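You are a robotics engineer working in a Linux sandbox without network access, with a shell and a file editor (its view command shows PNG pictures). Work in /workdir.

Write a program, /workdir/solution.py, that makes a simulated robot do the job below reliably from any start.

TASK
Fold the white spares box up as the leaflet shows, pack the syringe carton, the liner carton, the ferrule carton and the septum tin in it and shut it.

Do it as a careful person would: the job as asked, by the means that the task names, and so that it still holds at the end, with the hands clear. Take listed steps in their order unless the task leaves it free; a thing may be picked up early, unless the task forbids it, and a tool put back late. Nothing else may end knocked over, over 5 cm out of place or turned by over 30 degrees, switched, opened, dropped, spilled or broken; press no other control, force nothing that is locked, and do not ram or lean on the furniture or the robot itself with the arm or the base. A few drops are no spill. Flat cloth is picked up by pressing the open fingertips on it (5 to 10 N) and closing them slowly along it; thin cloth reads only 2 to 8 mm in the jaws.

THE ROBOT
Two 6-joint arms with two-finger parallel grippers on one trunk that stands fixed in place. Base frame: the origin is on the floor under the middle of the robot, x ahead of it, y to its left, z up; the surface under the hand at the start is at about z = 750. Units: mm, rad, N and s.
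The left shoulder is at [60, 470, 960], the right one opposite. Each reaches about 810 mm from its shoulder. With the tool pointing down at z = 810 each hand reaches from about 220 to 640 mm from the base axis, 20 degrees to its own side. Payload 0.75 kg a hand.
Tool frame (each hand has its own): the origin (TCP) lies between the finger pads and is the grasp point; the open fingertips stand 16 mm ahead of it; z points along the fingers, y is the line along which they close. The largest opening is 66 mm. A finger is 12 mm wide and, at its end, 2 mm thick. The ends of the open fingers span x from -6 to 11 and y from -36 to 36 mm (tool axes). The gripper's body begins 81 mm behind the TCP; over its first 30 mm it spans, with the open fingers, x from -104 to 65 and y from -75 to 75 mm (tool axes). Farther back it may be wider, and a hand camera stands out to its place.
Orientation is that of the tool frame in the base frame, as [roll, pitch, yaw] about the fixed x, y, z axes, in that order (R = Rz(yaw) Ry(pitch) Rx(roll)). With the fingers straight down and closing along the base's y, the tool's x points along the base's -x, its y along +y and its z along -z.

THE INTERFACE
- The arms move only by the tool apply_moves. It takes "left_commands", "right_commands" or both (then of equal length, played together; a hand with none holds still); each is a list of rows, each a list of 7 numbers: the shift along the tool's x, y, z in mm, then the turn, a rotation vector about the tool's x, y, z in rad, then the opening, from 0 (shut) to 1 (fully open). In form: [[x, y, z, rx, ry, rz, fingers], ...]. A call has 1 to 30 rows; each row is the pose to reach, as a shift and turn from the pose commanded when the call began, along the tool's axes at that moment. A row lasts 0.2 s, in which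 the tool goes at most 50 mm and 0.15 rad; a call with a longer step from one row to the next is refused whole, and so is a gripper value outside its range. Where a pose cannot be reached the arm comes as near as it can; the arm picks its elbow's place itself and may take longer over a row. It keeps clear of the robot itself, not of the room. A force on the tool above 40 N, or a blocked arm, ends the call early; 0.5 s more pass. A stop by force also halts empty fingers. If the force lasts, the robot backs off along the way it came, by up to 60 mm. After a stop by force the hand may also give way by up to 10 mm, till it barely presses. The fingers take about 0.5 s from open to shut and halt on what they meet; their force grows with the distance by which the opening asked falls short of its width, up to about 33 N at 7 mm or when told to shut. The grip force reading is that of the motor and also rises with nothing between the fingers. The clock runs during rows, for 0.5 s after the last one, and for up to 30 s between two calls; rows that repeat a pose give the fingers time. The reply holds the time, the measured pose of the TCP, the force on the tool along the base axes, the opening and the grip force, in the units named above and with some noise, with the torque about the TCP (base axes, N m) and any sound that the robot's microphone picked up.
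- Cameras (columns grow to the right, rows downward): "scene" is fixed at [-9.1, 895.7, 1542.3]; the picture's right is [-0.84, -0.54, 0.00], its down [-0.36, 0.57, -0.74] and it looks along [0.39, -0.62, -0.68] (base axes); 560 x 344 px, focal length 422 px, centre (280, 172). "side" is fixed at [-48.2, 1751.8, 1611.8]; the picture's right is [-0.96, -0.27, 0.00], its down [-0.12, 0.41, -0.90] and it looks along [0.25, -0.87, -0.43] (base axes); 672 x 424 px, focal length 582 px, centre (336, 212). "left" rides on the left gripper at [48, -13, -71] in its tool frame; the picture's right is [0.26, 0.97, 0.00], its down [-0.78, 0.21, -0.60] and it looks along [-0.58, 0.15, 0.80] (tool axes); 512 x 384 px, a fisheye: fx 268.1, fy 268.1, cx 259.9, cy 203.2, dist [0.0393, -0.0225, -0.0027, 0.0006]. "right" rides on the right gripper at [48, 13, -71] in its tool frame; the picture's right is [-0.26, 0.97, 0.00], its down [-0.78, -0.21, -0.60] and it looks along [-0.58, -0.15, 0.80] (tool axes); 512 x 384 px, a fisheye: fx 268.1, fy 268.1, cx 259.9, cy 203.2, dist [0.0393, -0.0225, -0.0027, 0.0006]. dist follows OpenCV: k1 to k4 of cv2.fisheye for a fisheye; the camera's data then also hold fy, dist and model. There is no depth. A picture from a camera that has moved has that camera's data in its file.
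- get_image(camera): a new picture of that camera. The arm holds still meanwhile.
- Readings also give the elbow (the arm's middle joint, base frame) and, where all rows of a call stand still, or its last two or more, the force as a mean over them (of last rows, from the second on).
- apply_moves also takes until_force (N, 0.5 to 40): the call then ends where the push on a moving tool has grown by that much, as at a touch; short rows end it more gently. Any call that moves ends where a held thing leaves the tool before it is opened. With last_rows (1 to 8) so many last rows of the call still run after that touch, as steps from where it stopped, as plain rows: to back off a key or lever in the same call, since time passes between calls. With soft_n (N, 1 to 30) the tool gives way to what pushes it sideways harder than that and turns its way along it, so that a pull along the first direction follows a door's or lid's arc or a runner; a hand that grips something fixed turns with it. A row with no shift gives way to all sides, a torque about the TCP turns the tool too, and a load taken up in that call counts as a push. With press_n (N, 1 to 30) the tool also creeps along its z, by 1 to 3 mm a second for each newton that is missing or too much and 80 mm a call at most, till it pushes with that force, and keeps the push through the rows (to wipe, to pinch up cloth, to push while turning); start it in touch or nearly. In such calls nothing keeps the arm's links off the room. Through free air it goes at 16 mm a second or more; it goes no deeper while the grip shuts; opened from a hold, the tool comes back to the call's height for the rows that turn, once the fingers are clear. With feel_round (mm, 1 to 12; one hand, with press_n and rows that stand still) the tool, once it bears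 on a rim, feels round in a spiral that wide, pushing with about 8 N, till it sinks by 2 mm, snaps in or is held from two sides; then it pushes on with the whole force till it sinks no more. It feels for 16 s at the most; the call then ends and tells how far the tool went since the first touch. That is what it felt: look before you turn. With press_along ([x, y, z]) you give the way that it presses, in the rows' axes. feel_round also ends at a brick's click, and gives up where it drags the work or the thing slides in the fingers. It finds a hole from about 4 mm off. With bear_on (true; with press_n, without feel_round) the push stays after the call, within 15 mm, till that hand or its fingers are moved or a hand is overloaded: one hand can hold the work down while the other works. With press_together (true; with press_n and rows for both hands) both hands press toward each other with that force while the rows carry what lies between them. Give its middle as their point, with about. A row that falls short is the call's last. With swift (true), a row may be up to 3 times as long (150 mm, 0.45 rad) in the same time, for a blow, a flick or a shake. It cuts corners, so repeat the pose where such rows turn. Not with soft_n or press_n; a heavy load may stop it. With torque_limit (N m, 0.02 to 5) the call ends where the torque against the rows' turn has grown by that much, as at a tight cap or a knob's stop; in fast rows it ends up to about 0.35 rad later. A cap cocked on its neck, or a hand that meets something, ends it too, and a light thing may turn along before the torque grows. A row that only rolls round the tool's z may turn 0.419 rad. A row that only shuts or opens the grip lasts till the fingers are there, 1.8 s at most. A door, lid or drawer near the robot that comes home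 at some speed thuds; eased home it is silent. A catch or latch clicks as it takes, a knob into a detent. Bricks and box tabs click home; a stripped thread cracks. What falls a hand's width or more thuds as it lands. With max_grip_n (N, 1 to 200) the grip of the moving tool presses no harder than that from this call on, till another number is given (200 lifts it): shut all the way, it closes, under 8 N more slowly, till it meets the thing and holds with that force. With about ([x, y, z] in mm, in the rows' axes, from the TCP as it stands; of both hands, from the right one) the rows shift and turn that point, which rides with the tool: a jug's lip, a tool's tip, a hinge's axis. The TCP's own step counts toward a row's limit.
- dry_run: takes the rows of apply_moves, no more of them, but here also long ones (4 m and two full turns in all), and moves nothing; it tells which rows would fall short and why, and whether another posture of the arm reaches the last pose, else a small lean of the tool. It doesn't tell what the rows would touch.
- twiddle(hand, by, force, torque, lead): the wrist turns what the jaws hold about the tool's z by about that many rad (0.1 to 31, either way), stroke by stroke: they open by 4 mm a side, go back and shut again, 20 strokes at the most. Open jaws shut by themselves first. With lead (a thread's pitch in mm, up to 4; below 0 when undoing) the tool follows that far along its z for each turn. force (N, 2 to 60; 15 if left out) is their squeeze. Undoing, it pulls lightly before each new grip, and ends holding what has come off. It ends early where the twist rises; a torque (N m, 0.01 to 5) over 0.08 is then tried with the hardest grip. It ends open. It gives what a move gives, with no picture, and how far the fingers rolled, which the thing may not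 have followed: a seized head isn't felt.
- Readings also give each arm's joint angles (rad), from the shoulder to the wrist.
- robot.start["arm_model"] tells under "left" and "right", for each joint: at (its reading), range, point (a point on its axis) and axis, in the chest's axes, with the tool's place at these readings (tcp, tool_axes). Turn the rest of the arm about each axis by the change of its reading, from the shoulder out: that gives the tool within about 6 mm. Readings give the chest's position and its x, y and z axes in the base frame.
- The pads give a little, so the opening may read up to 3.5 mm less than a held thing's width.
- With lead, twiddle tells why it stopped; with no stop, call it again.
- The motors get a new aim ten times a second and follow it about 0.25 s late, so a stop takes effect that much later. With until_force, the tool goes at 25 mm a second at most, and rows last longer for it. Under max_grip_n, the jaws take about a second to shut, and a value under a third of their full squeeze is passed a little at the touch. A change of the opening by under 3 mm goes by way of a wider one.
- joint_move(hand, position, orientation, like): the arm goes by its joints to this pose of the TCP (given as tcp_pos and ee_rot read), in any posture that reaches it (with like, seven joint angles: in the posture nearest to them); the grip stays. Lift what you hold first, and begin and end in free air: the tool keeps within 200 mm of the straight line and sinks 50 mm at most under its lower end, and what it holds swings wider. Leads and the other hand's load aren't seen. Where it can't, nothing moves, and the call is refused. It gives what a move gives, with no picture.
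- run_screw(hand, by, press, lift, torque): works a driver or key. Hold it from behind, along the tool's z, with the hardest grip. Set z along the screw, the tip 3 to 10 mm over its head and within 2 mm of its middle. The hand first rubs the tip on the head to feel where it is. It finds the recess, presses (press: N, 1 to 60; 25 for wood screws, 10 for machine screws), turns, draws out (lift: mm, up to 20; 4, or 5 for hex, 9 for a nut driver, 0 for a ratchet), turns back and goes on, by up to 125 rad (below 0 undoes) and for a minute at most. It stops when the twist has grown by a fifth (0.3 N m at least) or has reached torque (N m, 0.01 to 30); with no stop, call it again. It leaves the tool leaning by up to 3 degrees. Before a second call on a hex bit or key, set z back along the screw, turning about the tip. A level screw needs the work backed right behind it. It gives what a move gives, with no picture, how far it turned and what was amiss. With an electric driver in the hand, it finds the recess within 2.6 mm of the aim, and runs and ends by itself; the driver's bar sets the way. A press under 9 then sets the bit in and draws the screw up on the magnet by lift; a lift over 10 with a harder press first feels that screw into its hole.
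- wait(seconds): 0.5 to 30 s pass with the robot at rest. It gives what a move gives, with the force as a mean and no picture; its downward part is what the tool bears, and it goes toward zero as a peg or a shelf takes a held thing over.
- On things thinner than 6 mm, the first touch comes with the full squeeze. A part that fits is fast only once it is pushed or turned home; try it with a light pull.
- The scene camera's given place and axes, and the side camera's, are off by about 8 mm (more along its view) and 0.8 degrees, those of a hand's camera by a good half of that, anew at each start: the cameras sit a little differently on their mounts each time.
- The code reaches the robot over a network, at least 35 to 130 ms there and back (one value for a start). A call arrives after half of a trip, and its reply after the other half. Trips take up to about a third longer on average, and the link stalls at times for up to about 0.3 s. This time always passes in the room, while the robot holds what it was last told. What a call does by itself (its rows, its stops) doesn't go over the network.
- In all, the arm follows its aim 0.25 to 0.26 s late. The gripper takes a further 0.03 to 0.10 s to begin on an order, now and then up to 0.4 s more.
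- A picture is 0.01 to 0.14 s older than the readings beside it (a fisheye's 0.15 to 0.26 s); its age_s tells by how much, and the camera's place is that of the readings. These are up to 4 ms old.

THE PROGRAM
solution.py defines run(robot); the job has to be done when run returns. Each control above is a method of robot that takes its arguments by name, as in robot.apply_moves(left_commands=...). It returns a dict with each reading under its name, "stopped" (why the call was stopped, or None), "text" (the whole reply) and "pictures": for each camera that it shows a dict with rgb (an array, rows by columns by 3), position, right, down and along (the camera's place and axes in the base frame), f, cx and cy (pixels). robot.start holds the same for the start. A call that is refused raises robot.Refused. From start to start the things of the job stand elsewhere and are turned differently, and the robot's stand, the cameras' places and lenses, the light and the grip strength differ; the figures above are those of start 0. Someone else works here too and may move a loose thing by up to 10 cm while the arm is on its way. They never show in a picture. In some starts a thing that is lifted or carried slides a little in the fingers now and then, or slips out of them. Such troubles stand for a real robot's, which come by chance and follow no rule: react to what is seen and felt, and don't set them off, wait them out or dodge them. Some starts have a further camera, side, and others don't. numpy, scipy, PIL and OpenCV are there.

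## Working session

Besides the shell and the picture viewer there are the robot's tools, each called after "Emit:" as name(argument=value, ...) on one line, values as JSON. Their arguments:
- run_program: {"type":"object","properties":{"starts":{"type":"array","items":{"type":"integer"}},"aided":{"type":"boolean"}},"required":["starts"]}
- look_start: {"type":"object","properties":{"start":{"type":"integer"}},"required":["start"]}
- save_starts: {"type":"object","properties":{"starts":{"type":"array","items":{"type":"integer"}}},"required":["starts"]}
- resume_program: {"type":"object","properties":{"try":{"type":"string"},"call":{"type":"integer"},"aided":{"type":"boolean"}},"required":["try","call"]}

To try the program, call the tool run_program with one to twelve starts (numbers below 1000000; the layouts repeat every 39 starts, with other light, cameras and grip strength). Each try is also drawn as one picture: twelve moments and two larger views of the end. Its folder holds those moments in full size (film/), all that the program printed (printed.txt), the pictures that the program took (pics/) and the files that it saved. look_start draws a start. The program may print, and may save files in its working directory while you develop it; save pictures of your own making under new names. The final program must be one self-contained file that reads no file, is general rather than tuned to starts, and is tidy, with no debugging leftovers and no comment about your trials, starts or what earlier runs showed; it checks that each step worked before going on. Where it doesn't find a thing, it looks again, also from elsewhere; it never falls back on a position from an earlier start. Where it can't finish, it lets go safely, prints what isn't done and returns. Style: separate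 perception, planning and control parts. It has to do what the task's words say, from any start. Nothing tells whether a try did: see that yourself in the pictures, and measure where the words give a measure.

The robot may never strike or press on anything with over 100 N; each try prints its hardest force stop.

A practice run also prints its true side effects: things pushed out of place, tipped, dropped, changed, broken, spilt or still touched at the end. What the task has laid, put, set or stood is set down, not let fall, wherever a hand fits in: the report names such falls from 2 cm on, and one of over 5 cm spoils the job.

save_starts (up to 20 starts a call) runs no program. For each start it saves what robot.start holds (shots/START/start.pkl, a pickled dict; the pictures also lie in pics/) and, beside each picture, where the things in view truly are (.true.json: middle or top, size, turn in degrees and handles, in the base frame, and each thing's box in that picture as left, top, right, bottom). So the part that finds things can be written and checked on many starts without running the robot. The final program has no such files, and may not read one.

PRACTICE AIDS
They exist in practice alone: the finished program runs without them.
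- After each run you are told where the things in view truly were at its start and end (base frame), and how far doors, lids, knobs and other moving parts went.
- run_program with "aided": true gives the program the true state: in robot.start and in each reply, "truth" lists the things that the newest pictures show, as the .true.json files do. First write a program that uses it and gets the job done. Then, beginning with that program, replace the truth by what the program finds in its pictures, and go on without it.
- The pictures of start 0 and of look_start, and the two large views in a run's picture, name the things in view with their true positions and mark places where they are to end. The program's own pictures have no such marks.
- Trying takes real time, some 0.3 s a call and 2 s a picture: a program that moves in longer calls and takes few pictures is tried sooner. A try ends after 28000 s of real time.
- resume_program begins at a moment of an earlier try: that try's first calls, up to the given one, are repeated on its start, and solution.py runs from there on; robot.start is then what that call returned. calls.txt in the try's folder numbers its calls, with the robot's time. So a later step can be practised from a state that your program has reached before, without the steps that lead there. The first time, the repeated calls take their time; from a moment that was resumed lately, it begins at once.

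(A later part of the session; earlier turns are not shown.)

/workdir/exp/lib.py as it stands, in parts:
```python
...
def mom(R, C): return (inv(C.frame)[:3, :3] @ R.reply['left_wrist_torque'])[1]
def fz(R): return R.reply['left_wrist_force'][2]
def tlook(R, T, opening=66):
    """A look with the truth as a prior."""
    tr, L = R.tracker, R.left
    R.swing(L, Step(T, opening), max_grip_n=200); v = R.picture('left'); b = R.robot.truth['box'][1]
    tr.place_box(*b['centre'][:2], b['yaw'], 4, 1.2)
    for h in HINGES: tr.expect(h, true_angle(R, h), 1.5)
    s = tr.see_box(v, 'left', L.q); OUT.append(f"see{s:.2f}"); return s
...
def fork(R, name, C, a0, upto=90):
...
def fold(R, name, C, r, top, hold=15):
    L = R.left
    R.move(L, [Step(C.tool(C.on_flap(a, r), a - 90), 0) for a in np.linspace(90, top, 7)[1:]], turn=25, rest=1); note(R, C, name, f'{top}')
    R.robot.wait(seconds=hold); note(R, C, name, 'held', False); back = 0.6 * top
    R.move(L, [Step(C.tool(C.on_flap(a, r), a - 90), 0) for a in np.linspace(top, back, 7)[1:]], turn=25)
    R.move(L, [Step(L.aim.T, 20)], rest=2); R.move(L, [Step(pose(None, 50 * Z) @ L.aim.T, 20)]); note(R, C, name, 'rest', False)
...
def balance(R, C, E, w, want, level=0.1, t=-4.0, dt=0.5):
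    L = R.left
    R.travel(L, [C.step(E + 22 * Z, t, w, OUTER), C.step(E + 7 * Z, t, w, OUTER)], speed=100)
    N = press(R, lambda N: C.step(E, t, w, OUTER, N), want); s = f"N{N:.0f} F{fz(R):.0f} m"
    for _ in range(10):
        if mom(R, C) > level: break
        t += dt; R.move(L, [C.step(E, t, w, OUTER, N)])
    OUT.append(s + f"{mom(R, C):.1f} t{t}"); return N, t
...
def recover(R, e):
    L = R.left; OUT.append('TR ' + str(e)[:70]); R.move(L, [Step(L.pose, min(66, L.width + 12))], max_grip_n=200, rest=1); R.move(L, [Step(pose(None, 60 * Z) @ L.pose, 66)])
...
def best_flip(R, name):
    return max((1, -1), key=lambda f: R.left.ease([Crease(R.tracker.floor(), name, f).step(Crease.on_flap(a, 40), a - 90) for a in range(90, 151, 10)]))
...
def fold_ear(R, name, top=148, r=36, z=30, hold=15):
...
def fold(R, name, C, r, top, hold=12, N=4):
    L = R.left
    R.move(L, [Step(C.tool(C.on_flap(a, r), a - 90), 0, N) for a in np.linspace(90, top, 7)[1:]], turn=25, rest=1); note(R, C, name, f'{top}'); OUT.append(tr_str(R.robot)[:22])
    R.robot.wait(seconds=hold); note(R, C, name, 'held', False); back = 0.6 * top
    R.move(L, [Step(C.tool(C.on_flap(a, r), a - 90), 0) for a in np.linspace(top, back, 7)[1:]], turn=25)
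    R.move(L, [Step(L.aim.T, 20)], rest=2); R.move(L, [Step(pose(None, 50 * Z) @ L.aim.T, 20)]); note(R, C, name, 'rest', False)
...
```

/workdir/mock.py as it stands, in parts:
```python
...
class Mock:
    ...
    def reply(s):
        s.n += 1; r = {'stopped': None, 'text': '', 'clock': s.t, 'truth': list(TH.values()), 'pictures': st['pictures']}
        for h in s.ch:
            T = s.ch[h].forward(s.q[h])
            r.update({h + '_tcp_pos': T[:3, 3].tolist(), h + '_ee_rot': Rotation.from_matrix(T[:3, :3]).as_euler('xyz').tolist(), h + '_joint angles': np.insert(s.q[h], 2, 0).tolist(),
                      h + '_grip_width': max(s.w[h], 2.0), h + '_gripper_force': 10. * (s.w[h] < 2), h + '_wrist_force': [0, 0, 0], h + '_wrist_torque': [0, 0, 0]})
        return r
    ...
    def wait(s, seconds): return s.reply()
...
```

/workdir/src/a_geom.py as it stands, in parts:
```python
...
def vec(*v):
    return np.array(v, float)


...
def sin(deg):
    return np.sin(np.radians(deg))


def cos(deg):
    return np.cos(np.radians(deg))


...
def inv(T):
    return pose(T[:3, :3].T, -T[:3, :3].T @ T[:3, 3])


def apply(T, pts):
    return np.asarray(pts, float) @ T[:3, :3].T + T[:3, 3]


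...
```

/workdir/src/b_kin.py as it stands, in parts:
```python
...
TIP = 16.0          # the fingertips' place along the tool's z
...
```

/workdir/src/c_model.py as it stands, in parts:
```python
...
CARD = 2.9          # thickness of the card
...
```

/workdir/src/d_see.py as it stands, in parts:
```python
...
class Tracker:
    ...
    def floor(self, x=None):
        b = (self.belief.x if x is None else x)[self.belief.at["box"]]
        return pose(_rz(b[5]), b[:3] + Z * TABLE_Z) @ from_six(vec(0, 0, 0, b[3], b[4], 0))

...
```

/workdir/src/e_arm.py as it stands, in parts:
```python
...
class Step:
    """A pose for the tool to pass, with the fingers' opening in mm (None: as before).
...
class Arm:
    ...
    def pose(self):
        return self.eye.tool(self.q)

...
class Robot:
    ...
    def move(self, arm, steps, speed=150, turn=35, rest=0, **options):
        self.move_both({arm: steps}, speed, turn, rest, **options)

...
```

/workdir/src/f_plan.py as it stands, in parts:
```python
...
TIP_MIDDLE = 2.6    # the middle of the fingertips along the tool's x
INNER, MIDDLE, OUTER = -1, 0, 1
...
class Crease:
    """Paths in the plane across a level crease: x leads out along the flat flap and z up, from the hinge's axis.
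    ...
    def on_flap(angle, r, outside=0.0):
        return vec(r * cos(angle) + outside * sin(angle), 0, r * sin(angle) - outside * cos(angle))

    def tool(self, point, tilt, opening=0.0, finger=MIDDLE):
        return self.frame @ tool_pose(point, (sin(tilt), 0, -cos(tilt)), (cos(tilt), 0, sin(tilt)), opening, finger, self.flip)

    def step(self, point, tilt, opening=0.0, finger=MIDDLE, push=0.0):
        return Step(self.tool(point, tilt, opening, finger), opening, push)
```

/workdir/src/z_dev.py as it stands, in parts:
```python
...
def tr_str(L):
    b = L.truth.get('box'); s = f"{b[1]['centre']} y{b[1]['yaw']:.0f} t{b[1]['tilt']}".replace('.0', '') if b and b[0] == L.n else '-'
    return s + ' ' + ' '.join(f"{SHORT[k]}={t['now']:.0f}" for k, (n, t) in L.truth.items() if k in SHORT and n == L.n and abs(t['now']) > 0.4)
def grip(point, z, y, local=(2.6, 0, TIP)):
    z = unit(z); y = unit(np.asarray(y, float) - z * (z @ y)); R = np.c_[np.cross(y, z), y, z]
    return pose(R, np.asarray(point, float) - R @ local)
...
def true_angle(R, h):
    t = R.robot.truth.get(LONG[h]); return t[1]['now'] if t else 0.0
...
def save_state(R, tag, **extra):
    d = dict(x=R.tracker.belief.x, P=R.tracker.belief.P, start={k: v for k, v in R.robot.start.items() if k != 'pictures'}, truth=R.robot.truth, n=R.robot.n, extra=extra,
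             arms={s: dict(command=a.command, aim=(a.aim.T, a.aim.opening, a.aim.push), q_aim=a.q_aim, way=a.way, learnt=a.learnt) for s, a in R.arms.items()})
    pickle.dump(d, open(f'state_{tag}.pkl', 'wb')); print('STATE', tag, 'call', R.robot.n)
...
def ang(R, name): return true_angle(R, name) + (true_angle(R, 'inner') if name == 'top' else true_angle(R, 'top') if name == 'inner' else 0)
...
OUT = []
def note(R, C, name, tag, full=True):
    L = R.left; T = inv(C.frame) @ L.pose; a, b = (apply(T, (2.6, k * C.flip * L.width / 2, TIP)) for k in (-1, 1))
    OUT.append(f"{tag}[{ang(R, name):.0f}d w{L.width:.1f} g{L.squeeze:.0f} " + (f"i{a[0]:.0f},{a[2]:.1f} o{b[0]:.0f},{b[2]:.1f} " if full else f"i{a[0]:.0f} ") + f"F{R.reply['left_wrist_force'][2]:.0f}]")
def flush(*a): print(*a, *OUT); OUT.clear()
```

```bash
cd /workdir; cat >> exp/lib.py <<'EOF'
def pinch5(R, name, C, want=22, ex=5.5, drag=2.5, roll=42):
    L = R.left; n = C.length; gap = 3.5; w = min(66, n + gap + 13); E = vec(n + gap, 0, -CARD / 2)
    N, t = balance(R, C, E, w, want)
    E = vec(n - drag, 0, E[2]); c = w - gap - ex
    R.move(L, [Step(C.tool(E, t, w - gap - 1, OUTER), c, N)], rest=1); note(R, C, name, f's{mom(R, C):.1f}')
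    w = L.width + 1; P = apply(inv(C.frame) @ C.tool(E, t, w, OUTER), (TIP_MIDDLE, -C.flip * w / 2, TIP)); c = min(c, L.width - 2); d = w - n
    span = lambda r: d * cos(r) + np.sqrt(n * n - (d * sin(r))**2)
    R.move(L, [Step(C.tool(P - X * r / 12, t + r, span(r), INNER), c - (w - span(r)) - r / 20, N * (1 - r / 120)) for r in (1, 3, 8, 14, 22, 32, 44) if r <= roll + 2], turn=30); note(R, C, name, 'R', False)
    R.move(L, [Step(C.tool(P + 12 * Z, roll, span(roll), INNER), w), C.step((n / 2, 0, 60), roll * .6, 66)], max_grip_n=200)
def raise_flap(R, name, flip, along=0):
    L = R.left; tr = R.tracker; C = Crease(tr.floor(), name, flip)
    for k in range(8):
        tlook(R, Crease(tr.floor(), name, flip, along).tool((C.length / 2, 0, 85), 0)); a0 = ang(R, name)
        if a0 > 11: break
        try: pinch5(R, name, Crease(tr.floor(), name, flip, along))
        except Trouble as e: recover(R, e)
        flush(name, along)
    C = Crease(tr.floor(), name, flip)
    r = fork(R, name, C, max(a0, 11)); flush(name, 'fork')
    return C, r
def wall_point(f, t, r, outside=0.0):
    return Crease.on_flap(f, 53.2) + Crease.on_flap(f + t / 2, 6.8) + Crease.on_flap(f + t, r, outside)
def fstr(R):
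    b = R.robot.truth['box'][1]; a = lambda h: true_angle(R, h)
    return f"[f{a('front'):.0f} t{a('top'):.0f}+{a('inner'):.0f} e{a('ear_lf'):.0f},{a('ear_rf'):.0f} s{a('side_l'):.0f},{a('side_r'):.0f} y{b['centre'][1]:.0f} z{b['centre'][2] - 751:.0f} w{R.left.width:.0f} g{R.left.squeeze:.0f} F{fz(R):.0f}]" + ''.join(l for l in R.reply['text'].split('\n') if 'sound' in l or 'hear' in l or 'click' in l)
EOF
cat > exp/e16.py <<'EOF'
RESUME = '/workdir/runs/025_start0/state_side_l.pkl'
def experiment(R):
    tr, L = R.tracker, R.left
    name = 'side_r'; flip = best_flip(R, name)
    C, r = raise_flap(R, name, flip, 0); fold(R, name, C, r, 146); flush(name, flip, tr_str(R.robot))
    save_state(R, name)
    for name in ('ear_lf', 'ear_rf', 'ear_rb', 'ear_lb'):
        try: fold_ear(R, name, 155)
        except Trouble as e: recover(R, e); flush(name)
    save_state(R, 'ears')
    flip = best_flip(R, 'inner'); C, r = raise_flap(R, 'inner', flip); save_state(R, 'inner', r=r, flip=flip); C = Crease(tr.floor(), 'front', flip)
    for f, t in ((15, 85), (30, 80), (45, 72), (60, 66), (75, 60), (90, 58)):
        R.move(L, [Step(C.tool(wall_point(f, t, r), f + t - 90), 0)], speed=40, turn=25); OUT.append(f"{f},{t}" + fstr(R))
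    R.robot.wait(seconds=15); OUT.append(fstr(R)); flush()
    R.move(L, [Step(C.tool(wall_point(f, t, r), f + t - 90), 0) for f, t in ((75, 55), (60, 50), (47, 47))], speed=40, turn=25)
    R.move(L, [Step(L.aim.T, 20)], rest=2); R.move(L, [Step(pose(None, 40 * Z) @ L.aim.T, 20)]); OUT.append(fstr(R))
    tlook(R, tr.floor() @ grip((0, -60, 170), -Z, Y)); flush(tr_str(R.robot)); save_state(R, 'b')
EOF
./mk e16; python3 mock.py 0 2>&1 | grep -v "big joint"
```

```text
ok
ear_rf TR the left arm cannot reach [523. 140. 822.]
ear_rb TR the left arm cannot reach [523. 368. 822.]
mock end 406 s 373 calls
```

Emit:
resume_program(try="025_start0", call=42, aided=true)

```text
start 0: the program ran to its end; ended at 418 s after 183 calls; force stops 1, the hardest at 40 N; side effects: none; picture: runs/028_start0/film.png
truly, at the start (base frame, mm): white spares box middle [412.0, 257.0, 751.0], turned 0.0 degrees; syringe carton middle [466.0, -183.0, 764.0], turned -121.0 degrees; white spares box inside top [412.0, 259.0, 753.0], turned 0.0 degrees; liner carton middle [404.0, -131.0, 763.0], turned -126.0 degrees; ferrule carton middle [351.0, -59.0, 763.0], turned -119.0 degrees; septum tin middle [304.0, -132.0, 764.0], turned -123.0 degrees; grey picking tray middle [392.0, -135.0, 756.0], turned -123.0 degrees; white spares box left side middle [294.0, 257.0, 751.0], turned to 0.0 degrees (shut 90.0, open 0.0); white spares box front wall middle [413.0, 149.0, 751.0], turned to -0.0 degrees (shut 90.0, open 0.0); white spares box left front ear middle [295.0, 149.0, 751.0], turned to -0.0 degrees (shut 90.0, open 0.0); white spares box wall top middle [413.0, 119.0, 751.0], turned to -0.0 degrees (shut 90.0, open 0.0); white spares box inner wall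 middle [413.0, 90.0, 751.0], turned to -0.0 degrees (shut 90.0, open 0.0); white spares box back wall middle [412.0, 366.0, 751.0], turned to -0.0 degrees (shut 90.0, open 0.0); white spares box left back ear middle [294.0, 364.0, 751.0], turned to 0.0 degrees (shut 90.0, open 0.0); headspace cap middle [605.0, -64.0, 821.0], turned -90.0 degrees; white spares box right side middle [530.0, 258.0, 751.0], turned to 0.0 degrees (shut 90.0, open 0.0)
truly, at the end (base frame, mm): white spares box middle [411.0, 288.0, 752.0], turned 4.0 degrees; syringe carton middle [466.0, -183.0, 764.0], turned -121.0 degrees; white spares box inside top [411.0, 290.0, 753.0], turned 4.0 degrees; liner carton middle [404.0, -131.0, 763.0], turned -126.0 degrees; ferrule carton middle [351.0, -59.0, 763.0], turned -119.0 degrees; septum tin middle [304.0, -132.0, 764.0], turned -123.0 degrees; white spares box left front ear middle [352.0, 202.0, 781.0], turned to 82.9 degrees (shut 90.0, open 0.0); white spares box right front ear middle [482.0, 207.0, 780.0], turned to 74.8 degrees (shut 90.0, open 0.0); white spares box front wall middle [419.0, 180.0, 752.0], turned to -0.5 degrees (shut 90.0, open 0.0); white spares box wall top middle [421.0, 150.0, 752.0], turned to -1.0 degrees (shut 90.0, open 0.0); white spares box left side middle [317.0, 282.0, 778.0], turned to 84.1 degrees (shut 90.0, open 0.0); white spares box inner wall middle [423.0, 122.0, 757.0], turned to 12.9 degrees (shut 90.0, open 0.0); white spares box right side middle [504.0, 295.0, 778.0], turned to 86.2 degrees (shut 90.0, open 0.0); white spares box left back ear middle [339.0, 368.0, 781.0], turned to 76.8 degrees (shut 90.0, open 0.0); white spares box right back ear middle [472.0, 386.0, 780.0], turned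 to 60.2 degrees (shut 90.0, open 0.0); vial cap middle [604.0, 200.0, 782.0], turned -90.0 degrees
truly, parts that move: white spares box left side turns from 90 (shut) to 0 (open) degrees: 0 at the start, 0 to 86.6 on the way, 84.1 at the end; white spares box front wall turns from 90 (shut) to 0 (open) degrees: -0 at the start, -0.5 to 1.2 on the way, -0.5 at the end; white spares box left front ear turns from 90 (shut) to 0 (open) degrees: -0 at the start, -8.1 to 145.7 on the way, 82.9 at the end; white spares box wall top turns from 90 (shut) to 0 (open) degrees: -0 at the start, -1 to 12.9 on the way, -1 at the end; white spares box inner wall turns from 90 (shut) to 0 (open) degrees: -0 at the start, -0.3 to 37 on the way, 12.9 at the end; white spares box back wall turns from 90 (shut) to 0 (open) degrees: -0 at the start, -1.5 to 1.3 on the way, 0.1 at the end; white spares box left back ear turns from 90 (shut) to 0 (open) degrees: 0 at the start, -7.5 to 139 on the way, 76.8 at the end; white spares box right side turns from 90 (shut) to 0 (open) degrees: 0 at the start, -0.2 to 144.7 on the way, 86.2 at the end
```

```bash
cd /workdir; cat runs/028_start0/more.txt | cut -c1-520
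```

```text
side_r 0 see1.00 N20 F21 m1.2 t0.5 TR stopped in row 2 (left hand): the force on the tool passed its limit a
side_r 0 see1.00 N40 F18 m1.0 t-2.5 s0.9[0d w60.2 g10 i-7,0.0 o53,-2.2 F18] R[10d w52.1 g0 i-11 F6]
side_r 0 see0.97 N33 F20 m0.5 t-2.5 s1.0[11d w60.2 g10 i-7,0.6 o54,-1.3 F19] R[24d w52.9 g0 i-9 F9]
side_r fork see0.93 met[33d w25.8 g33 i16,11.0 o42,11.2 F16] f[65d w8.4 g33 i32 F3] f[90d w1.9 g33 i32 F-3] f[88d w1.8 g33 i4 F-5]
side_r 1 [364, 259, 752] y0 t0 side_l=85 front=1 side_r=86 ear_rb=-7 ear_rf=-7 146[140d w2.8 g33 i-26,22.3 o-24,24.6 F9] [366, 255, 751] y1 t0  held[145d w2.8 g33 i-26 F9] rest[86d w19.9 g0 i-6 F-8]
STATE side_r call 101
ear_lf 1 -> [358, 274, 751] y9 t0 side_l=84 front=1 ear_lf=83 ear_lb=-7 side_r=86 ear_rf=-7 see0.76 w1.9 g33.0 [366, 259, 752] y1 t0 side_l=85 front=1 ear_lf=-8 ear_lb=-8 side_r=86 ear_rf=-7 47:40 [363, 265, 753] y6 t 101:90 [359, 271, 754] y9 t 155:145 [357, 272, 754] y9 t
ear_rf 1 -> [386, 301, 751] y-10 t0 front=1 ear_lf=83 side_r=86 ear_rf=75 see0.91 w2.0 g33.0 [358, 274, 752] y9 t0 front=1 side_r=86 ear_rf=-7 47:28 [384, 300, 753] y-8  101:82 [387, 300, 753] y-9  155:136 [387, 299, 751] y-9 
ear_rb -1 -> [438, 252, 752] y24 t0 side_l=84 ear_lf=83 ear_lb=-7 side_r=87 ear_rb=60 ear_rf=75 see0.85 w1.8 g32.6 [386, 301, 752] y-10 t0 side_l=84 ear_lb=-7 side_r=86 ear_rb=-7 ear_rf=75 47:14 [434, 255, 753] y22  101:67 [437, 251, 752] y24  155:121 [438, 250, 752] y24 
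ear_lb -1 -> [426, 219, 752] y8 t0 side_l=84 front=1 ear_lf=83 ear_lb=77 side_r=86 ear_rb=60 ear_rf=75 see0.95 w1.8 g33.3 [438, 252, 752] y24 t0 side_l=84 ear_lf=83 ear_lb=-7 side_r=86 ear_rb=60 47:31 [427, 222, 752] y9 t 101:84 [426, 220, 751] y8 t 155:139 [425, 221, 752] y8 t
STATE ears call 145
inner 0 see0.94 N26 F21 m1.0 t-2.0 s0.5[2d w62.7 g20 i-13,-0.7 o50,-2.7 F17] R[0d w53.6 g0 i-15 F8]
inner 0 see0.94 N31 F22 m1.2 t-1.5 s1.0[2d w61.3 g13 i-13,-0.8 o48,-2.6 F21] TR stopped in row 10 (left hand): the held thing left the tool; the comma
inner 0 see0.94 N33 F20 m1.0 t-2.0 s0.9[3d w61.8 g16 i-13,-0.7 o49,-2.9 F20] R[3d w48.9 g0 i-14 F8]
inner 0 see0.91 N30 F20 m0.9 t-2.0 s0.5[4d w62.1 g16 i-13,-0.7 o49,-3.0 F18] R[50d w52.1 g6 i-14 F8]
inner fork see0.91 met[12d w0.0 g24 i30,5.7 o30,5.7 F3] f[12d w0.0 g24 i40 F-6] f[12d w0.0 g24 i28 F-5] f[12d w0.0 g24 i2 F-6]
STATE inner call 213
15,85[f-0 t-1+13 e83,75 s84,86 y288 z1 w0 g24 F-3] 30,80[f-0 t-1+13 e83,75 s84,86 y288 z1 w0 g25 F-4] 45,72[f-0 t-1+13 e83,75 s84,86 y288 z1 w0 g24 F-4] 60,66[f-0 t-1+13 e83,75 s84,86 y288 z1 w0 g25 F-6] 75,60[f-0 t-1+13 e83,75 s84,86 y288 z1 w0 g24 F4] 90,58[f-0 t-1+13 e83,75 s84,86 y288 z1 w0 g24 F6] [f-0 t-1+13 e83,75 s84,86 y288 z1 w0 g24 F6]
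[411, 288, 752] y4 t0 side_l=84 front=-0 ear_lf=83 top=-1 inner=13 ear_lb=77 side_r=86 ear_rb=60 ear_rf=75 [f-0 t-1+13 e83,75 s84,86 y288 z1 w20 g0 F-7] see0.89
STATE b call 225
```

```bash
cd /workdir; ls; wc -l src/* exp/lib.py exp/e16.py; cat src/a_geom.py src/b_kin.py src/c_model.py
```

```text
__pycache__
an1.py
an10.py
an11.py
an12.py
an13.py
an14.py
an2.py
an3.py
an4.py
an5.py
an6.py
an7.py
an8.py
an9.py
cal.pkl
dev.py
exp
fit0.py
geo.py
lay.py
mk
mock.py
ortho.py
pics
runs
shots
show
solution.py
src
start0
summ.py
t1.py
t2.py
v
  137 src/a_geom.py
   79 src/b_kin.py
   77 src/c_model.py
  392 src/d_see.py
  189 src/e_arm.py
   38 src/f_plan.py
   86 src/z_dev.py
  205 exp/lib.py
   17 exp/e16.py
 1220 total
import numpy as np
import cv2
from scipy import ndimage
from scipy.optimize import least_squares
from scipy.spatial.transform import Rotation

# =====================================================================================
# Geometry: poses are 4 x 4 matrices, lengths are in mm, angles in degrees unless noted
# =====================================================================================

X, Y, Z = np.eye(3)


def vec(*v):
    return np.array(v, float)


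def unit(v):
    v = np.asarray(v, float)
    return v / np.linalg.norm(v)


def sin(deg):
    return np.sin(np.radians(deg))


def cos(deg):
    return np.cos(np.radians(deg))


def rot(axis, deg):
    return Rotation.from_rotvec(unit(axis) * np.radians(deg)).as_matrix()


def pose(R=None, p=(0, 0, 0)):
    T = np.eye(4)
    if R is not None:
        T[:3, :3] = R
    T[:3, 3] = p
    return T


def inv(T):
    return pose(T[:3, :3].T, -T[:3, :3].T @ T[:3, 3])


def apply(T, pts):
    return np.asarray(pts, float) @ T[:3, :3].T + T[:3, 3]


def turn_about(point, axis, deg):
    R = rot(axis, deg)
    return pose(R, np.asarray(point, float) - R @ point)


def to_six(T):
    """Shift (mm) and rotation vector (rad) of a pose."""
    return np.r_[T[:3, 3], Rotation.from_matrix(T[:3, :3]).as_rotvec()]


def from_six(v):
    return pose(Rotation.from_rotvec(v[3:6]).as_matrix(), v[:3])


def blend(A, B, t):
    """The pose that lies the share t of the way from A to B."""
    return A @ from_six(t * to_six(inv(A) @ B))


def flat_pose(x, y, z, yaw):
    return pose(rot(Z, yaw), (x, y, z))


def yaw_of(T):
    return np.degrees(np.arctan2(T[1, 0], T[0, 0]))


def wrap(deg, period=360.0):
    return (deg + period / 2) % period - period / 2


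class View:
    """A picture with its lens and the pose of its camera (axes: right, down, along)."""

    def __init__(self, picture):
        self.rgb = np.asarray(picture["rgb"])
        self.height, self.width = self.rgb.shape[:2]
        axes = np.c_[picture["right"], picture["down"], picture["along"]]
        self.T = pose(Rotation.from_matrix(axes).as_matrix(), picture["position"])
        self.f = vec(picture["f"], picture.get("fy", picture["f"]))
        self.c = vec(picture["cx"], picture["cy"])
        self.fisheye = picture.get("model") == "fisheye"
        self.dist = np.asarray(picture.get("dist", np.zeros(5)), float)

    def _radius(self, theta):
        t2, k = theta * theta, self.dist
        return theta * (1 + t2 * (k[0] + t2 * (k[1] + t2 * (k[2] + t2 * k[3]))))

    def pixels(self, pts):
        """Pixels of points given in the camera's frame."""
        pts = np.asarray(pts, float)
        if self.fisheye:
            r = np.hypot(pts[..., 0], pts[..., 1]) + 1e-9
            theta = np.arctan2(r, pts[..., 2])
            scale = np.where(theta < 1.35, self._radius(theta), 10.0) / r
            return pts[..., :2] * scale[..., None] * self.f + self.c
        xy = pts[..., :2] / np.maximum(pts[..., 2:], 1e-3)
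        return xy * self.f + self.c

    def project(self, pts, T=None):
        return self.pixels(apply(inv(self.T if T is None else T), pts))

    def rays(self, px):
        """Unit rays of pixels in the camera's frame."""
        xy = (np.asarray(px, float) - self.c) / self.f
        if self.fisheye:
            r = np.linalg.norm(xy, axis=-1) + 1e-9
            table = np.linspace(0, 1.35, 400)
            theta = np.interp(r, self._radius(table), table)
            return np.concatenate([xy * (np.sin(theta) / r)[..., None], np.cos(theta)[..., None]], -1)
        d = np.concatenate([xy, np.ones(xy.shape[:-1] + (1,))], -1)
        return d / np.linalg.norm(d, axis=-1, keepdims=True)

    def on_level(self, px, z, T=None):
        """Points at height z that the pixels look at."""
        T = self.T if T is None else T
        d = self.rays(px) @ T[:3, :3].T
        return T[:3, 3] + d * ((z - T[2, 3]) / np.minimum(d[..., 2], -1e-3))[..., None]

    def sample(self, image, px):
        px = np.asarray(px, np.float32)
        flat = px.reshape(-1, 2)
        n = len(flat)
        grid = np.zeros((-(-n // 1024) * 1024, 2), np.float32)
        grid[:n] = flat
        out = cv2.remap(image, grid.reshape(-1, 1024, 2), None, cv2.INTER_LINEAR)
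        return out.reshape((-1,) + image.shape[2:])[:n].reshape(px.shape[:-1] + image.shape[2:])


# =====================================================================================
# Kinematics of one arm
# =====================================================================================

UPPER_ARM, ELBOW_OFFSET, FOREARM, WRIST_TO_TCP = 300.0, 60.0, 300.0, 199.8
TIP = 16.0          # the fingertips' place along the tool's z
FULL_OPENING = 66.0


def _ry(a):
    c, s = np.cos(a), np.sin(a)
    return np.array([[c, 0, s], [0, 1, 0], [-s, 0, c]])


def _rz(a):
    c, s = np.cos(a), np.sin(a)
    return np.array([[c, -s, 0], [s, c, 0], [0, 0, 1]])


class Chain:
    """Six joints (rad): waist, shoulder, elbow, forearm roll, wrist pitch, wrist roll."""

    USED = [0, 1, 3, 4, 5, 6]

    def __init__(self, start, side):
        model = start["arm_model"][side]
        self.shoulder = np.add(start["chest position"], model["point"][1])
        self.limits = np.array(model["range"])[self.USED]
        mirror = np.sign(model["axis"][0][2])
        self.sign = vec(mirror, 1, 1, mirror, 1, mirror)

    def frames(self, q):
        """Elbow, wrist and the turn of every link."""
        a = q * self.sign
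        R0 = _rz(a[0])
        R1 = R0 @ _ry(a[1])
        R2 = R1 @ _ry(a[2])
        R3 = R2 @ _rz(a[3])
        R4 = R3 @ _ry(a[4])
        elbow = self.shoulder + R1 @ vec(ELBOW_OFFSET, 0, UPPER_ARM)
        return elbow, elbow + FOREARM * R2[:, 2], (R0, R1, R2, R3, R4, R4 @ _rz(a[5]))

    def forward(self, q):
        _, wrist, turns = self.frames(q)
        return pose(turns[5], wrist + WRIST_TO_TCP * turns[5][:, 2])

    def jacobian(self, q, point):
        """Speed of a point of the hand (3 rows) and of its turn (3 rows) for each joint."""
        elbow, wrist, turns = self.frames(q)
        axes = np.array([R[:, k] for R, k in zip(turns, (2, 1, 1, 2, 1, 2))]) * self.sign[:, None]
        pivots = np.array([self.shoulder, self.shoulder, elbow, wrist, wrist, wrist])
        return np.vstack([np.cross(axes, point - pivots).T, axes.T])

    def inverse(self, T, near):
        """The joints for a pose, in the posture nearest to the given one; None out of reach."""
        w = T[:3, 3] - WRIST_TO_TCP * T[:3, 2] - self.shoulder
        heading, r = np.arctan2(w[1], w[0]), np.hypot(w[0], w[1])
        upper, d = np.hypot(UPPER_ARM, ELBOW_OFFSET), np.linalg.norm(w)
        if d > upper + FOREARM - 1:
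            return None
        skew = np.arctan2(ELBOW_OFFSET, UPPER_ARM)
        shoulder = np.arctan2(r, w[2]) - np.arccos((upper**2 + d * d - FOREARM**2) / (2 * upper * d)) - skew
        elbow = np.arccos((d * d - upper**2 - FOREARM**2) / (2 * upper * FOREARM)) + skew
        M = (_rz(heading) @ _ry(shoulder + elbow)).T @ T[:3, :3]
        options = []
        for s in (1, -1):
            a = vec(heading, shoulder, elbow, np.arctan2(s * M[1, 2], s * M[0, 2]),
                    s * np.arccos(np.clip(M[2, 2], -1, 1)), np.arctan2(s * M[2, 1], -s * M[2, 0]))
            q = a * self.sign
            options.append(near + (q - near + np.pi) % (2 * np.pi) - np.pi)
        return min(options, key=lambda q: np.abs(q - near).sum())

    def margin(self, q):
        """How far (rad) the joints keep from their limits."""
        if q is None:
            return -1.0
        return float(np.min(np.minimum(q - self.limits[:, 0], self.limits[:, 1] - q)))


# =====================================================================================
# The box: panels of the blank in the floor's frame (x to its right, y to its back, z up)
# =====================================================================================

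TABLE_Z = 750.0
CARD = 2.9          # thickness of the card


class Panel:
    def __init__(self, parent, outline, hinge=None, outward=None):
        """The outline is convex; the hinge is a point of the crease, outward leads away from it."""
        self.parent = parent
        self.outline = np.array(outline, float)
        if cv2.contourArea(self.outline.astype(np.float32), True) < 0:
            self.outline = self.outline[::-1]
        sides = np.roll(self.outline, -1, 0) - self.outline
        self.normals = np.c_[sides[:, 1], -sides[:, 0]] / np.linalg.norm(sides, axis=1)[:, None]
        self.offsets = (self.normals * self.outline).sum(1)
        if parent:
            self.hinge, self.outward = vec(*hinge, CARD / 2), vec(*outward, 0)
            self.axis = np.cross(self.outward, Z)
            self.length = float((self.outline @ outward).max() - np.dot(hinge, outward))

    def outside(self, xy):
        """How far points of the panel's plane lie beyond its outline."""
        return (xy @ self.normals.T - self.offsets).max(-1)


def _blank():
    def across(*half):
        return list(half) + [(-x, y) for x, y in reversed(half)]

    panels = {"floor": Panel(None, across((91.5, -81.5), (91.5, 81.5))),
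              "front": Panel("floor", across((92.5, -134.7), (92.5, -81.5)), (0, -81.5), (0, -1)),
              "top": Panel("front", across((89, -141.5), (89, -134.7)), (0, -134.7), (0, -1)),
              "inner": Panel("top", across((85.5, -191.3), (88.5, -141.5)), (0, -141.5), (0, -1)),
              "back": Panel("floor", across((92, 81.5), (92, 135)), (0, 81.5), (0, 1)),
              "lid": Panel("back", across((87.5, 135), (87.5, 288)), (0, 135), (0, 1)),
              "flap": Panel("lid", across((83.5, 288), (71.5, 333.5)), (0, 288), (0, 1))}
    ear = [(95, 78), (142.5, 78), (142, 121.5), (133, 137.7), (95, 137.7)]
    wing = [(87.5, 142.3), (101, 146.7), (112, 156.7), (124, 173.3), (132.5, 191.7), (132.5, 265.7), (87.5, 282)]
    for s, tag in ((-1, "l"), (1, "r")):
        side = [(s * x, y) for x, y in ((91.5, -78), (144.7, -78), (144.7, 78), (91.5, 78))]
        panels["side_" + tag] = Panel("floor", side, (s * 91.5, 0), (s, 0))
        for e, end in ((-1, "f"), (1, "b")):
            panels["ear_" + tag + end] = Panel("side_" + tag, [(s * x, e * y) for x, y in ear], (s * 118, e * 78), (0, e))
        panels["wing_" + tag] = Panel("lid", [(s * x, y) for x, y in wing], (s * 87.5, 212), (s, 0))
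    return panels


PANELS = _blank()
NAMES = list(PANELS)
HINGES = NAMES[1:]


def carried_by(hinge, name):
    while name and name != hinge:
        name = PANELS[name].parent
    return name == hinge


def panel_poses(floor, angles):
    """Pose of every panel's flat coordinates, from the floor's pose and the folds' angles."""
    poses = {"floor": floor}
    for name in HINGES:
        p = PANELS[name]
        poses[name] = poses[p.parent] @ turn_about(p.hinge, p.axis, angles.get(name, 0.0))
    return poses


def finger_corners(opening, side):
    """Corners of the last 30 mm of a finger in the tool's frame; side is the sign of its y."""
    half = opening / 2
    return np.array([(x, side * (half + y), TIP) for x in (-2.2, 7.45) for y in (0, 2.4)]
                    + [(x, side * (half + y), TIP - 30) for x in (-12.75, 13.75) for y in (2.85, 14.6)])
```

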